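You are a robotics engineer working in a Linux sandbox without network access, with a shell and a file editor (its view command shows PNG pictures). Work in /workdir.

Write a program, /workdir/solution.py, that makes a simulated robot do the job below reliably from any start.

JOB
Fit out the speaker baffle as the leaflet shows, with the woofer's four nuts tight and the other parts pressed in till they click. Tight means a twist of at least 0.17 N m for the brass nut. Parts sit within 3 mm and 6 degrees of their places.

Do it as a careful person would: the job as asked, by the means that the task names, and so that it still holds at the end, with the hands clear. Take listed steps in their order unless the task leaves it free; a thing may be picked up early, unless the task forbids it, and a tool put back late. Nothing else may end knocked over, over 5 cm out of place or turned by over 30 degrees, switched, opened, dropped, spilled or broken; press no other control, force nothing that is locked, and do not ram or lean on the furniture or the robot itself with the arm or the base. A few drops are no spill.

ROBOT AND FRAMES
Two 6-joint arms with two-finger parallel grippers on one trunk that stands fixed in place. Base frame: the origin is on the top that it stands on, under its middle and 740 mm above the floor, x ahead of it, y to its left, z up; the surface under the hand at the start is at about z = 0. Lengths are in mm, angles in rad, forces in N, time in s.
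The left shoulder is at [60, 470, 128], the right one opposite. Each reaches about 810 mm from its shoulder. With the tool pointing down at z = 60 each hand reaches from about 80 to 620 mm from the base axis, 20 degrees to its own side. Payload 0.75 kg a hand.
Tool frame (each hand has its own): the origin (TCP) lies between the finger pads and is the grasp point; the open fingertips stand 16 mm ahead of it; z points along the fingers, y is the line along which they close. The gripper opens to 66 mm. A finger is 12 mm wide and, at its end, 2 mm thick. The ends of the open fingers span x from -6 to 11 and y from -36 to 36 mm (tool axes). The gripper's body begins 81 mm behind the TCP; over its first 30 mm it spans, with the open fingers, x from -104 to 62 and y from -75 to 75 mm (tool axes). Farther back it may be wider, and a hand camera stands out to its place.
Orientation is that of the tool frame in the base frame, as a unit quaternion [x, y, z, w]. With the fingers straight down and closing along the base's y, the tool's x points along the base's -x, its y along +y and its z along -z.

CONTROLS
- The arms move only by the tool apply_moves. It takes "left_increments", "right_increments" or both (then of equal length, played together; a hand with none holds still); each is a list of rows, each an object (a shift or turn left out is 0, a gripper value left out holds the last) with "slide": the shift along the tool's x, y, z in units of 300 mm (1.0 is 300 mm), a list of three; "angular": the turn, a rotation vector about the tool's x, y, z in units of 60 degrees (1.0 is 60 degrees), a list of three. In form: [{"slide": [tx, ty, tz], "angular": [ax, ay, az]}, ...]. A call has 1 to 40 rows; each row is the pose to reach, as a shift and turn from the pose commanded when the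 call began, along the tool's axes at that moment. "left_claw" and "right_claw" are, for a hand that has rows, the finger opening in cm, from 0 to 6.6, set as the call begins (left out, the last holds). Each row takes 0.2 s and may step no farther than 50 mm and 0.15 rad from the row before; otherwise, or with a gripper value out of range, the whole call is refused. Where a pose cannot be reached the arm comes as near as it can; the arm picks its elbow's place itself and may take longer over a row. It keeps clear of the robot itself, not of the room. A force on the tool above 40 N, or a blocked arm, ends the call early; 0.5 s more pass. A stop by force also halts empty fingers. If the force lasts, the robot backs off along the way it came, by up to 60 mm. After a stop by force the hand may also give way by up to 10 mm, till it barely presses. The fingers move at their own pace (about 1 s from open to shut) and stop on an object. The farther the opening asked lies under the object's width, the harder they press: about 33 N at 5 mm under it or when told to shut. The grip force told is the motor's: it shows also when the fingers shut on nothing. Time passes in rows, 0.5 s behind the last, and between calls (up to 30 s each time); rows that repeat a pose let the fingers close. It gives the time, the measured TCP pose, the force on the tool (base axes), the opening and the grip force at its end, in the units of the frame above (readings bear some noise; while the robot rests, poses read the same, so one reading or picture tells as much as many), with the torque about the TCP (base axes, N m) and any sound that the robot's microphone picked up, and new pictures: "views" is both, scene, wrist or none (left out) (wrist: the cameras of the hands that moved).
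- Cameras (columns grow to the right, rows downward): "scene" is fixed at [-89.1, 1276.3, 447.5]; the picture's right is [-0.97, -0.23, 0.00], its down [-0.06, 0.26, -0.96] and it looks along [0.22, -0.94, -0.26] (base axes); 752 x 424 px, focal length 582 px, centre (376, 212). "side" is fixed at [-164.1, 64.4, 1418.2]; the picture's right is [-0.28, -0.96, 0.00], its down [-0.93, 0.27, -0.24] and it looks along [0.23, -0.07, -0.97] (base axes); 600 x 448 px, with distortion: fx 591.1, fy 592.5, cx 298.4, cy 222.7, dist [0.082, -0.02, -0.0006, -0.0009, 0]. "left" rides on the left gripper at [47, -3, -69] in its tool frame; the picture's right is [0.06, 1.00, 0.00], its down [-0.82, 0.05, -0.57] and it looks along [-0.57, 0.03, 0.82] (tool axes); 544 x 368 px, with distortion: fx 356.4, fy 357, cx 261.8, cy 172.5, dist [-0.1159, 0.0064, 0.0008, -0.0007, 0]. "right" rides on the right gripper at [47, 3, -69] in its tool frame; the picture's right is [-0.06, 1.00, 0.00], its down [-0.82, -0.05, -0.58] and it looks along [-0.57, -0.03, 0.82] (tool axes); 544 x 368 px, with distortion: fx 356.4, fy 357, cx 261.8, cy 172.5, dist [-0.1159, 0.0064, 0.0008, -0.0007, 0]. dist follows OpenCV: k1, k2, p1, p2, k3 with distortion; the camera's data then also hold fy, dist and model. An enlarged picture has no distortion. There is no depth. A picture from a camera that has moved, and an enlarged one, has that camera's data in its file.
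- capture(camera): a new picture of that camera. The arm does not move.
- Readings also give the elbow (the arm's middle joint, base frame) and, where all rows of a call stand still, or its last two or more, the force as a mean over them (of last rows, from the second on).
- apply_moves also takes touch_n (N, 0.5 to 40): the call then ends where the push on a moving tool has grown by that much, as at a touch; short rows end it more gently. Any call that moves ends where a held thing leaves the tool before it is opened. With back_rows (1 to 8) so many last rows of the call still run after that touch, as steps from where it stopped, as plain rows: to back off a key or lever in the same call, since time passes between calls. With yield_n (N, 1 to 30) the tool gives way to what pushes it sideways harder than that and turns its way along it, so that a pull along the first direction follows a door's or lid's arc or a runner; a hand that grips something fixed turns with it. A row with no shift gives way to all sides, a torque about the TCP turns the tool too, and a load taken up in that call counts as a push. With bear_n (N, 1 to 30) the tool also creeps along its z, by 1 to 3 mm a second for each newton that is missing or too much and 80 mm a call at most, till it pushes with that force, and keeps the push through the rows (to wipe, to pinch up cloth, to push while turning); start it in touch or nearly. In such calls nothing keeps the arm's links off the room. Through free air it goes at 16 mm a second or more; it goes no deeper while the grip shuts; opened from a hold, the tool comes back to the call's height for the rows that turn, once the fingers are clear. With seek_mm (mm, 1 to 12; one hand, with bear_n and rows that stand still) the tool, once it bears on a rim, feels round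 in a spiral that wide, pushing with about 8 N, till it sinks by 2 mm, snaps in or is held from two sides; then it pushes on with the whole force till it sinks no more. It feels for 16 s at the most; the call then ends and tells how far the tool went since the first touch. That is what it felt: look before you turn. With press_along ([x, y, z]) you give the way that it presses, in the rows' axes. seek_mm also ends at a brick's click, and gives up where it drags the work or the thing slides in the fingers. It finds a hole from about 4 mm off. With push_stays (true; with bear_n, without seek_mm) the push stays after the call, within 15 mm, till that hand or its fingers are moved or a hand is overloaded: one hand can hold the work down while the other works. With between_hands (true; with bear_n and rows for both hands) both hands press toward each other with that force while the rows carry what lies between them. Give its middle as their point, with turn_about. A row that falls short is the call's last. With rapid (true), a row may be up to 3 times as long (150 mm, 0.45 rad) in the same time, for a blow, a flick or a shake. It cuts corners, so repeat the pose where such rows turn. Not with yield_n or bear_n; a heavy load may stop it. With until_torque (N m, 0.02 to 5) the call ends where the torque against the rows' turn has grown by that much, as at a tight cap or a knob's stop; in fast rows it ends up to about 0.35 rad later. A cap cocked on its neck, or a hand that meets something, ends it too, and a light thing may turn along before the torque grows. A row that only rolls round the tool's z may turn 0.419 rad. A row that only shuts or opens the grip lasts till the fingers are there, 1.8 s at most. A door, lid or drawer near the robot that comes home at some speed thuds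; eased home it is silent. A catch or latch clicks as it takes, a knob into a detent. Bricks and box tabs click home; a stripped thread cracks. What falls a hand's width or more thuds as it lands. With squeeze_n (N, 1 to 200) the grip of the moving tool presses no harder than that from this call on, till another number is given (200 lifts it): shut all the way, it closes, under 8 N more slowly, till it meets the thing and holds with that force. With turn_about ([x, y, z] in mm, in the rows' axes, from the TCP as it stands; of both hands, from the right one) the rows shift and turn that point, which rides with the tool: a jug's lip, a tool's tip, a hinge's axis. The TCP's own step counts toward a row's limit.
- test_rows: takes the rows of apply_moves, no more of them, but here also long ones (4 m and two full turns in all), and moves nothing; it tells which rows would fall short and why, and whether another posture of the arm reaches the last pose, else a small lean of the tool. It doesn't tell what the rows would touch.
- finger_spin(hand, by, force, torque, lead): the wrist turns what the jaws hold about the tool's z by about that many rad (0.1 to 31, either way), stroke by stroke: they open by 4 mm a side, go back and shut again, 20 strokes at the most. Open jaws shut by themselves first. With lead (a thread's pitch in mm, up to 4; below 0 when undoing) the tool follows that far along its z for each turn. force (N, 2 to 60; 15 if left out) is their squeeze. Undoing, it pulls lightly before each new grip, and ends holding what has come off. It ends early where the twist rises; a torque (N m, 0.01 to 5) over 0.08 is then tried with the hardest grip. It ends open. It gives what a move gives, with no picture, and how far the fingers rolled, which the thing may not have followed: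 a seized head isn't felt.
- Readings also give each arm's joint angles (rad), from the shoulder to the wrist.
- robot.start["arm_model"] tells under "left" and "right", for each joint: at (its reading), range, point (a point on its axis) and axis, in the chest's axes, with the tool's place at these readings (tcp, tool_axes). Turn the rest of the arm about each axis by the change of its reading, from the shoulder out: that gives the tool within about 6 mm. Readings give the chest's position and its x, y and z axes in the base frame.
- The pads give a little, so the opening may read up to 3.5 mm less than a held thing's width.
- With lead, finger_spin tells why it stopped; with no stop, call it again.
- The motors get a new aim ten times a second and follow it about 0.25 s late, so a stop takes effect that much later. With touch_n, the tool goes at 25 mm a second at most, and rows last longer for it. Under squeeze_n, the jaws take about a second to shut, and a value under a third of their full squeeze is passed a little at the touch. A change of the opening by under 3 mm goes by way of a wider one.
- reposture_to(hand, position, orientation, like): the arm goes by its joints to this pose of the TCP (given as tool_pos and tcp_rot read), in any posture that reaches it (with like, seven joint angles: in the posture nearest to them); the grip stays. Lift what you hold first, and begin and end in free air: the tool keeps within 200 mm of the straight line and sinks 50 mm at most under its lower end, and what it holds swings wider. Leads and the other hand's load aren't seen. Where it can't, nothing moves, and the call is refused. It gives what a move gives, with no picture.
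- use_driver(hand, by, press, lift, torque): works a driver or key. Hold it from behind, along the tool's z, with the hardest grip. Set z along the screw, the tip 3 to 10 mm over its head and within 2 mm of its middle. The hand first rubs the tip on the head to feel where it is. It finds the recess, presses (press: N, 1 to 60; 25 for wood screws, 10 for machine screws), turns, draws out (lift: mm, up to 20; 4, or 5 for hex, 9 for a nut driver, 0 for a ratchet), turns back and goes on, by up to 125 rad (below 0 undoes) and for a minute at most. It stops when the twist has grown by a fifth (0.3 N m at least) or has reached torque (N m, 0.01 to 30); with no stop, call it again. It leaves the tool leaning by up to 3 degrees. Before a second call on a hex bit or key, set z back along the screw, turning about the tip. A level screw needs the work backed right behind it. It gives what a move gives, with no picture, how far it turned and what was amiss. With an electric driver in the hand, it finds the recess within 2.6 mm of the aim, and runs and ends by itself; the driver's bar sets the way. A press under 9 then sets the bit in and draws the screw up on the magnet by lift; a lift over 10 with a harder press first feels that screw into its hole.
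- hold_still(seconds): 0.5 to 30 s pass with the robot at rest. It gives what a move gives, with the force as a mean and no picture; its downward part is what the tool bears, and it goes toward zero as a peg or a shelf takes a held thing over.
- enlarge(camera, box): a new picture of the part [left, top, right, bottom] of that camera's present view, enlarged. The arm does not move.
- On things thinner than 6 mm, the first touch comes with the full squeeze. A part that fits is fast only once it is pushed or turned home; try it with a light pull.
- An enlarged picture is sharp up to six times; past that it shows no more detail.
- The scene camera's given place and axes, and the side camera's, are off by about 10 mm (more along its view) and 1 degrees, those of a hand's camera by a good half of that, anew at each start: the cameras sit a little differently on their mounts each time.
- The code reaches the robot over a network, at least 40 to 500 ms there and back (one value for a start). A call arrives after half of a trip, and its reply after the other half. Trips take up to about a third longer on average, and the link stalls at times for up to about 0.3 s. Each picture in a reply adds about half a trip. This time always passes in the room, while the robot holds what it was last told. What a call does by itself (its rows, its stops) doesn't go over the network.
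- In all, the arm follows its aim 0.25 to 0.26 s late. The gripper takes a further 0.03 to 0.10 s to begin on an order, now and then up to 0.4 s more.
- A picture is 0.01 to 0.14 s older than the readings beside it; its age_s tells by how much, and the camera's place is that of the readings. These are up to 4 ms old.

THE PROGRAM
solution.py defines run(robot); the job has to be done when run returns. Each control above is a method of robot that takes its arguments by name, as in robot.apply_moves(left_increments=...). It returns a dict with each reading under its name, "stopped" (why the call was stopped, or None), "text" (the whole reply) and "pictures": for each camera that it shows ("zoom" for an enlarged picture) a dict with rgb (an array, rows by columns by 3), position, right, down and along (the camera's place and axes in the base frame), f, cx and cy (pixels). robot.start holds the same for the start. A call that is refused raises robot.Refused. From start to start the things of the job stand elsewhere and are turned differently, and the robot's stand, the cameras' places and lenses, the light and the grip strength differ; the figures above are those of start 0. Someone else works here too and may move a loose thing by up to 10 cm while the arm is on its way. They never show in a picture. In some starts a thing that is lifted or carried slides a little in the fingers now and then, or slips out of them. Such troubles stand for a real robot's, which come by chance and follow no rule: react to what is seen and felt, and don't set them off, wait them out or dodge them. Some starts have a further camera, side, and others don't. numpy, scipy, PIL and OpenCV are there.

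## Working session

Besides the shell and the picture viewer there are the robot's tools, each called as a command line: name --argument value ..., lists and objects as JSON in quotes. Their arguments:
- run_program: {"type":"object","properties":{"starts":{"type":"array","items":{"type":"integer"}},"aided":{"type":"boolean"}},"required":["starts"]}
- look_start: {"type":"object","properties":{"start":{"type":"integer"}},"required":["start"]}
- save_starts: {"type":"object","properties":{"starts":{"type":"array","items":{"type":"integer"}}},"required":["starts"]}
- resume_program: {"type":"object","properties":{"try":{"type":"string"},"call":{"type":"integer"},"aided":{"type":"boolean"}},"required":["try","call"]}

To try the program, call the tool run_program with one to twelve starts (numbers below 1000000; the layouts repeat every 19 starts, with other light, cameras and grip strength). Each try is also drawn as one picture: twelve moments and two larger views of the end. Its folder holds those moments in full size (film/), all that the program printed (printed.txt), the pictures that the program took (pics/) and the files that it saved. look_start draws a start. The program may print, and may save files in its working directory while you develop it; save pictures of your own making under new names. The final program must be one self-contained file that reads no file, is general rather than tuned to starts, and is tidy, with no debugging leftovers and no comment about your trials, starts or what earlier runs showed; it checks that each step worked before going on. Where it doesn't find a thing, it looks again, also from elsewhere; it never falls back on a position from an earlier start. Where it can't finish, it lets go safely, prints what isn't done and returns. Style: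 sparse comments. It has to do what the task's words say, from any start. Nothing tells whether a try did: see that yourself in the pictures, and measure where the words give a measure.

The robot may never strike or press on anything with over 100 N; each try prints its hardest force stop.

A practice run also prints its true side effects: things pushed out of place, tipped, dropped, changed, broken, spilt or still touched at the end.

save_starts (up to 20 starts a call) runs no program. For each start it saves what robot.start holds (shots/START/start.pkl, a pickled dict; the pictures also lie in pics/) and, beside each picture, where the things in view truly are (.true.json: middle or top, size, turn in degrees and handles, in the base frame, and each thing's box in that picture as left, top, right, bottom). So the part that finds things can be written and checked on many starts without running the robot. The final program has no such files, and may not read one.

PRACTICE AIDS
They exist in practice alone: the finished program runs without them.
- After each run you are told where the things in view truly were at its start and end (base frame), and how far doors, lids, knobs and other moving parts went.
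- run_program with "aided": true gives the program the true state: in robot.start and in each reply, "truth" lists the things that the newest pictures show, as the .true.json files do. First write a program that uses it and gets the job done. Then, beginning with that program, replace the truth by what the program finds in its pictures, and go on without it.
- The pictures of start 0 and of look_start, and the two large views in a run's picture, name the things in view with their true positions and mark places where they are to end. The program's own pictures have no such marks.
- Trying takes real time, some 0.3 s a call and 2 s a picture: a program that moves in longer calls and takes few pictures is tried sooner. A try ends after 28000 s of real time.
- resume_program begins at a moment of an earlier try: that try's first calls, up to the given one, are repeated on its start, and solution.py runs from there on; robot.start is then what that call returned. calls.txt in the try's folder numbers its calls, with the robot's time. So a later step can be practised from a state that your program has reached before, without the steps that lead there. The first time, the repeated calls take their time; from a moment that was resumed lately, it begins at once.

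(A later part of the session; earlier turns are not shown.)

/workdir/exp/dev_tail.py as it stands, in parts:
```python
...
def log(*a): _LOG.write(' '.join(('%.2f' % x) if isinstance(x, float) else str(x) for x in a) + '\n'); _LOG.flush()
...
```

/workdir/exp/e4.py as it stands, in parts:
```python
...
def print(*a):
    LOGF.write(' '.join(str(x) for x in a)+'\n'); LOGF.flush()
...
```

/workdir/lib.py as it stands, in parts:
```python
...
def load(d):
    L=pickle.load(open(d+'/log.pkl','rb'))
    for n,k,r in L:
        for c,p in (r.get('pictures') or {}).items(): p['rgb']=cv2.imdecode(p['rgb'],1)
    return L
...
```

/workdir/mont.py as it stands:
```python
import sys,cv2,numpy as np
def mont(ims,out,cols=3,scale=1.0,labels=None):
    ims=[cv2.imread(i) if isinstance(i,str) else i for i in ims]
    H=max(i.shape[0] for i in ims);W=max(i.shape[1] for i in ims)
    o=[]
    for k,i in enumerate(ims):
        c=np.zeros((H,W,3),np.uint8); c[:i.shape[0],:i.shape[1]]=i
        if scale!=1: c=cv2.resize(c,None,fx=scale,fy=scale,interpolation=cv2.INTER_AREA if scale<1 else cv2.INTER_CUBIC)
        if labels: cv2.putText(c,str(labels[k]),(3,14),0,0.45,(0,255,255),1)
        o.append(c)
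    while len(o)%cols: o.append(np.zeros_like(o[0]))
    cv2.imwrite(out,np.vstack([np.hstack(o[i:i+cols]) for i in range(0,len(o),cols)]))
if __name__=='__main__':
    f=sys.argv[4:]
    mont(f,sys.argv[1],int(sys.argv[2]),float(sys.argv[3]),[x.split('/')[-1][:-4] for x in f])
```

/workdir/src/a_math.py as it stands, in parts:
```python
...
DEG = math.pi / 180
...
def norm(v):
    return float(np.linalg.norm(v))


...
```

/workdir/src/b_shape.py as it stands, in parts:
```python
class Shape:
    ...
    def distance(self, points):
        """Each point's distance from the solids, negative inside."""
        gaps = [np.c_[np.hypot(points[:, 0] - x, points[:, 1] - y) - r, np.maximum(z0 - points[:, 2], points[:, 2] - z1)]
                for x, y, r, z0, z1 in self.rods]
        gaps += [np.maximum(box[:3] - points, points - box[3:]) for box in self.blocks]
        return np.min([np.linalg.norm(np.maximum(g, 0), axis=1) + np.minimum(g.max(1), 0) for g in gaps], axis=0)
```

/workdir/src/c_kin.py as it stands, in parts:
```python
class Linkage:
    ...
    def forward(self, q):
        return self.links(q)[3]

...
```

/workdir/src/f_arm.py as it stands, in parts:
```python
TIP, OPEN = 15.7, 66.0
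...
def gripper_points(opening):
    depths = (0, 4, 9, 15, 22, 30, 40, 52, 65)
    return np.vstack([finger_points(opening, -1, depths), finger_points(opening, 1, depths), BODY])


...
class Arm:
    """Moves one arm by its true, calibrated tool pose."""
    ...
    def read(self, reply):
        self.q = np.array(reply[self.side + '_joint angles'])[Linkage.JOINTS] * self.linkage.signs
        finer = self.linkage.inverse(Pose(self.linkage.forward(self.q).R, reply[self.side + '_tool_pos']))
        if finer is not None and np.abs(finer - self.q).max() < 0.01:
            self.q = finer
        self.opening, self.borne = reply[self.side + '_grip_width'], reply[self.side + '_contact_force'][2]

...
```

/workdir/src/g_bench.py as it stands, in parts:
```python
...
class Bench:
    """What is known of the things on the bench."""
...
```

```bash
cd /workdir; cat > tmp/f1.py <<'E'
import pickle,glob,re,sys
for d in sys.argv[1:]:
    try: L=pickle.load(open(d+'/log.pkl','rb'))
    except Exception: continue
    c=0
    for i,(n,k,r) in enumerate(L):
        if 'out of reach' in r.get('text',''):
            s='left' if 'left_increments' in k else 'right'; c+=1
            if c<7: print(d[5:],i,r['time'],s,r[s+'_tool_pos'],r[s+'_joint angles'],r[s+'_grip_width'],[l for l in r['text'].split('\n') if 'out of reach' in l][0][:330])
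E
python3 tmp/f1.py runs/012_start*; cat tmp/sim.py
```

```text
012_start22 134 296.9 left [198.4, 476.8, 45.0] [-0.049, -0.552, 0.0, 2.724, 0.0, 0.979, 0.075] 35.5 left hand out of reach, approached as far as the arm can: row 2 (row 2: the arm would meet the robot's body; short by 5.0 mm and 0.0 rad)
012_start22 351 787.4 left [70.2, 605.0, 33.0] [-1.492, -0.522, 0.0, 2.758, -0.002, 0.92, -0.012] 35.8 left hand out of reach, approached as far as the arm can: row 2 (row 2: the arm would meet the robot's body; short by 4.0 mm and 0.0 rad)
012_start22 357 799.2 left [66.3, 612.3, 72.3] [-1.632, -0.435, 0.0, 2.56, 0.08, 1.225, 0.337] 36.0 left hand out of reach, approached as far as the arm can: row 7 (row 7: the arm would meet the robot's body; short by 11.0 mm and 0.0 rad)
012_start24 387 813.7 right [136.3, -79.4, 156.6] [1.302, 0.644, 0.0, 1.016, 0.187, 2.189, 0.267] 66.0 right hand out of reach, approached as far as the arm can: row 5 (row 5: joint 5 at its end (1 is at the shoulder); short by 21.0 mm and 0.0 rad)
012_start26 396 838.3 right [220.9, -507.0, 22.8] [-0.89, 0.161, 0.0, 2.496, 0.56, 1.278, -2.876] 47.8 right hand out of reach, approached as far as the arm can: row 6 (row 6: the arm would meet the robot's body; short by 3.0 mm and 0.0 rad)
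012_start26 404 859.6 right [221.5, -513.7, 25.0] [-0.848, 0.03, 0.0, 2.531, 0.522, 1.189, 0.358] 47.9 right hand out of reach, approached as far as the arm can: row 6 (row 6: the arm would meet the robot's body; short by 7.0 mm and 0.0 rad)
012_start26 413 882.6 right [221.4, -507.8, 23.5] [-0.89, 0.161, 0.0, 2.492, 0.559, 1.283, -2.871] 47.9 right hand out of reach, approached as far as the arm can: row 6 (row 6: the arm would meet the robot's body; short by 3.0 mm and 0.0 rad)
012_start26 421 904.1 right [221.2, -514.1, 26.3] [-0.853, 0.028, 0.0, 2.529, 0.522, 1.197, 0.354] 48.1 right hand out of reach, approached as far as the arm can: row 6 (row 6: the arm would meet the robot's body; short by 8.0 mm and 0.0 rad)
012_start26 430 928.2 right [220.8, -507.6, 22.9] [-0.89, 0.166, 0.0, 2.491, 0.557, 1.283, -2.868] 48.1 right hand out of reach, approached as far as the arm can: row 6 (row 6: the arm would meet the robot's body; short by 3.0 mm and 0.0 rad)
012_start26 438 949.7 right [221.4, -514.3, 26.1] [-0.85, 0.026, 0.0, 2.529, 0.518, 1.194, 0.367] 48.1 right hand out of reach, approached as far as the arm can: row 6 (row 6: the arm would meet the robot's body; short by 8.0 mm and 0.0 rad)
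012_start29 646 1460.4 right [96.8, -587.6, 43.2] [-1.253, -0.421, 0.0, 2.669, -0.01, 1.11, -0.037] 44.1 right hand out of reach, approached as far as the arm can: row 2 (row 2: the arm would meet the robot's body; short by 10.0 mm and 0.0 rad)
012_start29 654 1481.5 right [94.8, -586.8, 43.1] [-1.293, -0.422, 0.0, 2.67, 0.007, 1.112, 0.019] 44.2 right hand out of reach, approached as far as the arm can: row 1 (row 1: the arm would meet the robot's body; short by 4.0 mm and 0.0 rad)
"""Crude offline stand-in for the robot: kinematics, grasping, snapping and a painter's renderer."""
import sys,pickle,json,glob,os,time,copy; import numpy as np, cv2
W='/workdir'; os.makedirs('/tmp/fk',exist_ok=True)
G={}; src=open(W+'/solution.py').read()
def boot(tag):
    d='/tmp/fk/'+tag; os.makedirs(d,exist_ok=True); os.chdir(d)
    for f in glob.glob('*'): os.remove(f)
    exec(compile(src,W+'/solution.py','exec'),G); globals().update({k:v for k,v in G.items() if not k.startswith('__') and k not in('run','Sim')})
COL={'baffle':((215,160,90),)*2,'board':((125,150,165),(170,140,90)),'woofer':((45,42,40),(30,28,28)),'brass nut':((235,190,60),(160,115,30)),'port tube':((62,62,62),(48,48,48)),'tweeter':((50,50,50),(32,32,32)),
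 'crossover board':((55,140,80),(30,80,45)),'large coil':((230,125,65),(170,85,40)),'small coil':((230,125,65),(170,85,40)),'resistor':((235,230,210),(185,180,160)),'small capacitor':((215,170,40),(190,150,30)),'large capacitor':((30,70,180),(25,55,150))}
class Refused(Exception): pass
class Sim:
    Refused=Refused
    def __init__(s,n,trouble=0):
        s.rng=np.random.default_rng(n); d=pickle.load(open(f'{W}/shots/{n%19}/start.pkl','rb')); T={}; s.trouble=trouble
        for f in glob.glob(f'{W}/shots/{n%19}/pics/*.true.json'):
            for t in json.load(open(f))['things']: T[t['name']+str(t['centre'])]=t
        s.names={'speaker baffle':BAFFLE,'speaker board':BOARD,**{x.kind.name:x.kind for x in STEPS}}; s.things=[]
        for t in T.values():
            if t['name'] in s.names:
                k=s.names[t['name']]; R=spin(UP*t['yaw']*DEG)@spin(EX*(t['tilt'] if t['tilt']>60 else 0)*DEG); s.things.append(Thing(k,Pose(R,np.array(t['centre'])-R[:,2]*k.height/2)))
        s.baffle=next(t for t in s.things if t.kind is BAFFLE)
        if not any(t.kind is BOARD for t in s.things): b=s.baffle.pose.p; s.things.append(Thing(BOARD,flat(330 if b[0]>300 else 280,max(b[1],-220),0,-90*DEG)))
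        s.board=next(t for t in s.things if t.kind is BOARD); s.board.pose.p[2]=0
        s.start=d; s.arms={x:Arm(s,x) for x in('left','right')}; s.t=0; s.calls=0; s.bench=Bench(list(s.arms.values())); s.bench.board,s.bench.baffle=s.board,s.baffle
        s.bench.parts=[t for t in s.things if t.kind not in(BAFFLE,BOARD)]
        for t in s.bench.parts:
            c=t.middle; t.pose=resting(t.kind,t.pose.R,c[0],c[1],s.bench.ground(c)); t.turned=0; t.on=None
        for a in s.arms.values(): a.errors=a.TYPICAL+s.rng.normal(size=17)*a.SPREAD*np.r_[np.full(11,.7),np.full(6,.6)]; a.cmd=a.q.copy(); a.opening=66; a.load=None
        s.start=dict(d,**s.reply()); s.start['pictures']={x:s.render(x) for x in s.arms}
    def truth(s):
        inv={v:k for k,v in s.names.items()}
        return [dict(name=inv[t.kind],centre=t.middle.round().tolist(),yaw=round(t.pose.yaw/DEG if t.pose.tilt<1 else math.atan2(t.pose.R[1,0],t.pose.R[0,0])/DEG),tilt=round(t.pose.tilt/DEG)) for t in s.things]
    def reply(s,stopped=None,heard=None,text=''):
        r=dict(stopped=stopped,text=text+(stopped or ''),time=round(s.t,1),truth=s.truth(),pictures={}); s.calls+=1
        if heard: r['heard']=heard
        for x,a in s.arms.items():
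            j=np.zeros(7); j[Linkage.JOINTS]=a.q*a.linkage.signs
            r.update({x+'_joint angles':j.round(3).tolist(),x+'_tool_pos':a.linkage.forward(a.q).p.round(1).tolist(),x+'_contact_force':[0,0,0],x+'_moment':[0,0,0],x+'_grip_width':a.opening,x+'_finger_force':25. if a.load else 0})
        return r
    def render(s,side,box=None):
        a=s.arms[side]; P=dict(a.lens)
        if box is not None:
            z=544/(box[2]-box[0]); P=dict(rgb=P['rgb'],f=P['f']*z,cx=(P['cx']-box[0])*z,cy=(P['cy']-box[1])*z)
        v=View(P,a.camera_at(a.q)); im=np.full((736,1088,3),(160,155,150),np.uint8); C=v.pose.p
        def px(p):
            l=(p-C)@v.pose.R; l=l[l[:,2]>15]
            return np.round(np.clip((v.lens(l)+.5)*2-.5,-3e4,3e4)*4).astype(np.int32) if len(l)>2 else None
        def fill(p,c,hull=False):
            q=px(p)
            if q is not None: cv2.fillPoly(im,[cv2.convexHull(q) if hull else q],tuple(int(x) for x in c),cv2.LINE_8,2)
        an=np.linspace(0,2*np.pi,48); circ=lambda x,y,r,z:np.c_[x+r*np.cos(an),y+r*np.sin(an),z+0*an]
        def quad(c): return np.vstack([np.linspace(p,q,30) for p,q in zip(c,c[1:]+c[:1])])
        def paint(t):
            top,wall=COL[t.kind.name]; e=t.pose.inv()@C; n=t.kind.name; sh=t.kind.shape; up=e[2]>t.kind.height/2
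            prims=[('b',b,b[2],b[5]) for b in sh.blocks]+[('r',r,r[3],r[4]) for r in sh.rods]
            for k,(ty,b,z0,z1) in enumerate(sorted(prims,key=lambda p:p[2] if up else -p[3])):
                tp,wl=(top,wall) if k==0 or n not in('baffle','crossover board') else ((225,220,200),(160,155,140))
                if ty=='b':
                    c=[(b[0],b[1]),(b[3],b[1]),(b[3],b[4]),(b[0],b[4])]
                    for i,ok in enumerate((e[1]<b[1],e[0]>b[3],e[1]>b[4],e[0]<b[0])):
                        if ok: fill(t.pose@quad([(*c[i],z0),(*c[(i+1)%4],z0),(*c[(i+1)%4],z1),(*c[i],z1)]),np.array(wl)*(1-.15*(i%2)))
                    if e[2]>z1 or e[2]<z0: fill(t.pose@quad([(*p,z1 if up else z0) for p in c]),tp)
                    if n=='baffle':
                        for r,at in((52,(-82,0)),(17.2,(42,60)),(21.7,(34,-12))): fill(t.pose@circ(*at,r,z1),(95,110,120))
                    if n=='crossover board' and k: fill(t.pose@quad([(x,y-75.1,z1) for x,y in((20.1,6.2),(-20.1,6.2),(-20.1,-6.2),(20.1,-6.2))]),top)
                    if n=='woofer':
                        for at in CORNERS: fill(t.pose@circ(*at,3.3,3),(120,120,120))
                    if n=='resistor' and up and 'LETTERING' in G:
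                        for st in LETTERING: cv2.polylines(im,[px(t.pose@np.array([(*p,15) for p in (*st,st[-1])]))],False,(40,40,40),max(1,round(1.6/v.grain(t.middle))),cv2.LINE_8,2) if v.grain(t.middle)>.06 else 0
                else:
                    x,y,r=b[:3]; fill(t.pose@np.vstack([circ(x,y,r,z0),circ(x,y,r,z1)]),np.array(wl)*(1+.25*(k%2)),True)
                    if (n in('woofer','tweeter')) and z1==t.kind.height: tp=(205,205,205)
                    if e[2]>z1 or e[2]<z0: fill(t.pose@circ(x,y,r,z1 if e[2]>z1 else z0),tp)
                    if n=='crossover board' and r>8: fill(t.pose@circ(x,y,r-3,z1),top)
            bore={'brass nut':2.85 if up else 3.88,'port tube':14.5,'large coil':5.1,'small coil':3.65,'small capacitor':5.9,'large capacitor':8.9}.get(n)
            if bore and(e[2]>t.kind.height or(e[2]<0 and 'cap' not in n)): fill(t.pose@circ(0,0,bore,t.kind.height*up),(215,215,215) if 'cap' in n else(25,22,20))
        paint(s.board); behind=[t for t in s.bench.parts if t.kind is CROSSOVER and t.pose.p[2]<15]; [paint(t) for t in behind]; paint(s.baffle)
        for t in sorted([t for t in s.bench.parts if t not in behind],key=lambda t:(t.kind not in(WOOFER,CROSSOVER) or t is a.load,-norm(t.middle-C))): paint(t)
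        for sd in(-1,1): fill(a.tool@finger_points(a.opening,sd,np.arange(0,65,8)),(22,20,18),True)
        im=cv2.GaussianBlur(cv2.resize(im,(544,368),interpolation=cv2.INTER_AREA).astype(np.float32),(0,0),.8)+s.rng.normal(size=(368,544,3))
        return dict(P,rgb=im.clip(0,255).astype(np.uint8))
    def capture(s,camera): s.t+=.4; return dict(stopped=None,text='',truth=s.truth(),pictures={camera:s.render(camera)})
    def enlarge(s,camera,box): s.t+=.4; return dict(stopped=None,text='',truth=s.truth(),pictures={'zoom':s.render(camera,box)})
    def test_rows(s,**k): return dict(stopped=None,text='')
    def hold_still(s,seconds): s.t+=seconds; return s.reply()
    def slot_under(s,t,tol):
        for sl in STEPS:
            c=[x for x in s.bench.fitted+[s.baffle] if x.kind is sl.carrier]
            if sl.kind is t.kind and c:
                p=c[0].pose@sl.place
                if norm((p.p-t.pose.p)[:2])<tol and t.pose.tilt<.2 and abs(wrap(t.pose.yaw-p.yaw,t.kind.period or 1e-6))<.08: return sl,p
    def claw(s,a,w):
        if a.load and w>a.opening+1:
            t,a.load=a.load,None
            if not t.seat and not t.on:
                R=t.pose.R; c=t.middle; R=swing(R[:,2],UP)@R if t.pose.tilt<.5 else swing(R[:,2],R[:,2]*(1,1,0))@R if t.pose.tilt<2.4 else swing(R[:,2],-UP)@R
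                t.pose=resting(t.kind,R,c[0],c[1],s.bench.ground(c))
                if c[2]-t.middle[2]>8: print('  SIM drop',t.kind.name,round(c[2]-t.middle[2]))
        if a.load: return
        pad=np.array([(x,y,z) for x in(0,4,8) for z in(0,5,10,15) for y in np.arange(-a.opening/2,a.opening/2,.25)])
        for t in s.bench.around(a.tool.p,40,[s.board,s.baffle]):
            y=pad[t.kind.shape.distance(t.pose.inv()@(a.tool@pad))<0][:,1]
            if len(y) and np.ptp(y)>w and w<a.opening:
                a.opening=np.ptp(y)-.5; a.load=t
                if not t.on and not t.seat: t.pose=t.pose.shifted(-a.tool.R[:,1]*(y.max()+y.min())/2)
                a.held=a.tool.inv()@t.pose; return
        a.opening=w
    def apply_moves(s,**k):
        side='left' if 'left_increments' in k else 'right'; a=s.arms[side]; rows=k[side+'_increments']; base=a.linkage.forward(a.cmd); prev=Pose(); heard=None
        if not 1<=len(rows)<=40: raise Refused('rows %d'%len(rows))
        if side+'_claw' in k:
            if not 0<=k[side+'_claw']<=6.6: raise Refused('claw')
            s.claw(a,k[side+'_claw']*10); s.t+=.8*(len(rows)==1)
        s.t+=.7
        for r in rows:
            P=Pose(spin(np.array(r['angular'])*60*DEG),np.array(r['slide'])*300); d=P.minus(prev); prev=P; s.t+=.2
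            if norm(d[:3])>50 or norm(d[3:])>(.419 if norm(d[:5])<1e-6 else .15): raise Refused('step %s'%d)
            q=a.linkage.inverse(base@P)
            if q is None: a.cmd=a.q; return s.reply(None,heard,'out of reach')
            a.cmd=q; q0=a.q; a.q=np.clip(a.q,q-a.SLACK,q+a.SLACK); t=a.load
            if t and (t.on or t.seat) and (t.on or t.pose).p[2]+3>t.pose.p[2]:
                d=(a.tool@a.held).p-t.pose.p; d[2]*=(t.kind is NUT and d[2]<0)
                if norm(d)>1: a.q=a.solve(a.tool.shifted(-d*(1-1/norm(d))))
            if not t:
                tips=a.tool@np.vstack([finger_points(a.opening,sd,[0]) for sd in(-1,1)])
                for x in s.bench.around(a.tool.p,10,[s.board,s.baffle]):
                    if x.on and x.kind is not NUT and (a.opening<1 or x.kind.name[-4:]=='coil' and a.opening<20 or x.kind is PORT and a.opening<31):
                        deep=x.pose.p[2]+(11 if x.kind is CROSSOVER else x.kind.height)-tips[:,2].min()
                        if deep>0: a.q=a.solve(a.tool.shifted(UP*deep))
                        if deep>4 and not x.seat: x.pose=Pose(swing(x.pose.axis,UP)@x.pose.R,x.on.p); x.seat=s.baffle.pose.inv()@x.pose; heard='snap'
            if t and t.on and t.kind is NUT and abs(a.q[5]-q0[5])>.02:
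                t.turned=min(t.turned+a.q[5]-q0[5],39.3); t.pose=t.on.shifted(UP*(4-t.turned*.8/6.28-4+1)); t.pose.p[2]=41-t.turned*5/39.3
                if t.turned>=39.3 and 'until_torque' in k: t.seat=s.baffle.pose.inv()@t.pose; t.tight=max(getattr(t,'tight',0),k['until_torque']); a.cmd=a.q; return s.reply('the torque grew by the amount asked')
                continue
            if t and not t.seat:
                if s.trouble and s.rng.random()<.002*s.trouble and not t.on and t.pose.p[2]>30: print('  SIM slip',t.kind.name); s.claw(a,70); a.opening=0; return s.reply('what was held has left the tool')
                old=t.pose; t.pose=a.tool@a.held; hit=s.slot_under(t,2.2) or (t.on and s.slot_under(t,8)); near=s.slot_under(t,14); low=(t.pose@t.kind.shape.points)[:,2].min()
                floor=hit[1].p[2]+(1 if t.kind is NUT else 1.5) if hit else near[1].p[2]+near[0].travel if near else s.bench.ground(t.middle)
                t.on=hit[1] if hit and low<hit[1].p[2]+hit[0].travel-1 else None
                if low<floor:
                    a.q=a.solve(a.tool.shifted(UP*(floor-low))); t.pose=a.tool@a.held
                    if hit and t.kind is WOOFER: t.seat=s.baffle.pose.inv()@Pose(swing(t.pose.axis,UP)@t.pose.R,hit[1].p)
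                    elif hit and t.kind is not NUT and floor-low>5 and s.rng.random()<.7: t.pose=Pose(swing(t.pose.axis,UP)@t.pose.R,hit[1].p); t.seat=s.baffle.pose.inv()@t.pose; heard='snap'
            elif t:
                d=(a.tool@a.held).p[2]-t.pose.p[2]
                if d<0: a.q=a.solve(a.tool.shifted(-UP*d))
            if not t or not(t.on or t.seat):
                pts=a.tool@gripper_points(float(round(a.opening)))
                g=min([pts[:,2].min()]+[x.kind.shape.distance(x.pose.inv()@pts).min() for x in s.bench.around(a.tool.p,150,[t])])
                if g<-2.5: print('  SIM bump %.0f'%g,side,a.tool.p.round(),round(s.t))
        if s.trouble and s.rng.random()<.004*s.trouble:
            L=[t for t in s.bench.parts if not t.seat and not t.on and t.kind is not WOOFER and t.kind is not CROSSOVER and not any(t is x.load for x in s.arms.values())]
            if L:
                t=L[s.rng.integers(len(L))]; sp=[p for p in s.bench.spots(t) if 40<norm(p-t.middle)<100]
                if sp: t.pose=resting(t.kind,t.pose.R,*sp[s.rng.integers(len(sp))]); print('  SIM moved',t.kind.name,round(s.t))
        return s.reply(None,heard)
if __name__=='__main__':
    for n in map(int,sys.argv[1:]):
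        boot(str(n)); G.setdefault('trace',lambda *a:0); t0=time.time(); r=Sim(n,float(os.environ.get('T',0))); G['run'](r)
        print(n,'sim %.0fs calls %d real %.0fs'%(r.t,r.calls,time.time()-t0),'loose:',[t.kind.name for t in r.bench.parts if not t.seat],'tight',[getattr(t,'tight',0) for t in r.bench.parts if t.kind is NUT],flush=True)
```

```bash
cd /workdir; cat lib.py | head -30; cat > tmp/f2.py <<'E'
import pickle,glob,sys,os
os.chdir('/tmp'); exec(''.join(open(f).read() for f in sorted(glob.glob('/workdir/src/*.py')))); np.set_printoptions(precision=1,suppress=True,linewidth=200)
class R: pass
for d in sorted(glob.glob('/workdir/runs/0*')):
    try: L=pickle.load(open(d+'/log.pkl','rb'))
    except Exception: continue
    if not any("meet the robot" in r.get('text','') for n,k,r in L if n=='apply_moves'): continue
    r=R(); r.start=L[0][2]; arms={s:Arm(r,s) for s in('left','right')}; b=Bench(list(arms.values())); c=0
    for i,(n,k,r) in enumerate(L):
        if n=='apply_moves' and "meet the robot" in r.get('text','') and c<3:
            c+=1; s='left' if 'left_increments' in k else 'right'; a=arms[s]; a.read(r); T=a.linkage.forward(a.q)
            P=T@gripper_points(OPEN); dd=b.guards.distance(P); j=dd.argmin(); sh=a.linkage.shoulder
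            print(d[-12:],i,T.p,'tilt %.0f'%(180-T.tilt/DEG),'pinch %.1f'%-dd.min(),gripper_points(OPEN)[j],'r %.0f z %.0f'%(norm((P[j]-sh)[:2]),P[j][2]),'open',a.opening,a.q)
E
python3 tmp/f2.py
```

```text
import glob,pickle,sys,os
for _f in sorted(glob.glob('/workdir/src/*.py')): exec(compile(open(_f).read(),_f,'exec'))
from mont import mont
np.set_printoptions(precision=2,suppress=True,linewidth=170)
def load(d):
    L=pickle.load(open(d+'/log.pkl','rb'))
    for n,k,r in L:
        for c,p in (r.get('pictures') or {}).items(): p['rgb']=cv2.imdecode(p['rgb'],1)
    return L
class Fake:
    def __init__(s,L): s.start=L[0][2]
def over(view, items, scale=1, gamma=1):
    im=(255*(view.rgb[:, :, ::-1]/255)**gamma).astype(np.uint8); m=view.blind>0; im[m]=im[m]//2+np.uint8([50,0,50]); im=cv2.resize(im,None,fx=scale,fy=scale)
    for k,(pieces,pose,others) in enumerate(items):
        for x,y in view.edges(pieces,pose,others)[1]: cv2.circle(im,(int(((x+.5)*scale-.5)*8),int(((y+.5)*scale-.5)*8)),7,[(0,0,255),(0,255,0),(255,0,255),(255,255,0)][k%4],-1,cv2.LINE_AA,3)
    return im
/009_start10 132 [  96.3 -568.3  109.1] tilt 14 pinch -7.5 [ -1.  -34.9  15.7] r 105 z 92 open 66.1 [-1.3 -0.6  2.6  0.   1.5  0. ]
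/009_start10 134 [  95.9 -568.5  108.5] tilt 14 pinch -6.9 [ -1.  -34.9  15.7] r 105 z 92 open 43.8 [-1.3 -0.6  2.6  0.   1.5  0. ]
/009_start10 136 [  95.9 -568.3  108.3] tilt 14 pinch -6.8 [ -1.  -34.9  15.7] r 105 z 92 open 43.8 [-1.3 -0.6  2.6  0.   1.5  0. ]
s/010_start1 94 [184.9 392.8  68.8] tilt 1 pinch 1.7 [ 14.8  48.1 -14.3] r 114 z 83 open 65.9 [-0.5 -0.6  2.7 -0.   1.1 -0.5]
s/010_start1 96 [198.8 395.6  79.7] tilt 0 pinch -2.0 [ 13.2 -44.6  -6.3] r 117 z 86 open 65.9 [-0.5 -0.6  2.6 -0.   1.1  0.8]
/010_start10 89 [  96.7 -570.9  108.5] tilt 12 pinch -7.1 [ -1.  -34.9  15.7] r 107 z 92 open 66.1 [-1.3 -0.7  2.6  0.   1.4  0. ]
/010_start11 102 [197.5 456.6 103.1] tilt 1 pinch -2.7 [  8.8 -33.   15.7] r 110 z 88 open 66.2 [-0.1 -0.7  2.6 -0.   1.3  0.8]
s/010_start2 66 [ 142.8 -349.4   95. ] tilt 38 pinch 1.6 [-1.  33.  15.7] r 114 z 83 open 66.3 [ 1.4 -0.2  2.4 -0.3  1.5 -0.5]
s/010_start2 97 [ 91.8 347.1  99.9] tilt 11 pinch -0.4 [-1.  33.  15.7] r 111 z 85 open 65.8 [-1.2 -0.6  2.5 -0.1  1.4 -0.4]
/012_start22 134 [198.4 476.8  45. ] tilt 1 pinch -5.9 [ 19.2  36.1 -36.3] r 122 z 82 open 35.5 [ 0.  -0.6  2.7 -0.   1.  -0.1]
/012_start22 351 [ 70.2 605.   33. ] tilt 1 pinch -3.3 [ 21.8 -36.9 -49.3] r 119 z 83 open 35.8 [ 1.5 -0.5  2.8  0.   0.9  0. ]
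/012_start22 357 [ 66.3 612.3  72.3] tilt 13 pinch -0.8 [13.2 44.6 -6.3] r 117 z 82 open 36.0 [ 1.6 -0.4  2.6 -0.1  1.2 -0.3]
/012_start26 396 [ 220.9 -507.    22.8] tilt 51 pinch 4.1 [-25.1  63.5 -49.3] r 112 z 70 open 47.8 [-0.9  0.2  2.5  0.6  1.3 -2.9]
/012_start26 404 [ 221.5 -513.7   25. ] tilt 41 pinch 3.6 [ 21.8 -63.5 -49.3] r 112 z 73 open 47.9 [-0.8  0.   2.5  0.5  1.2  0.4]
/012_start26 413 [ 221.4 -507.8   23.5] tilt 51 pinch 3.1 [-25.1  63.5 -49.3] r 113 z 71 open 47.9 [-0.9  0.2  2.5  0.6  1.3 -2.9]
/012_start29 646 [  96.8 -587.6   43.2] tilt 12 pinch 1.9 [ 8.8 33.  15.7] r 114 z 30 open 44.1 [-1.3 -0.4  2.7 -0.   1.1 -0. ]
/012_start29 654 [  94.8 -586.8   43.1] tilt 13 pinch 2.4 [  8.8 -33.   15.7] r 114 z 30 open 44.2 [-1.3 -0.4  2.7  0.   1.1  0. ]
```

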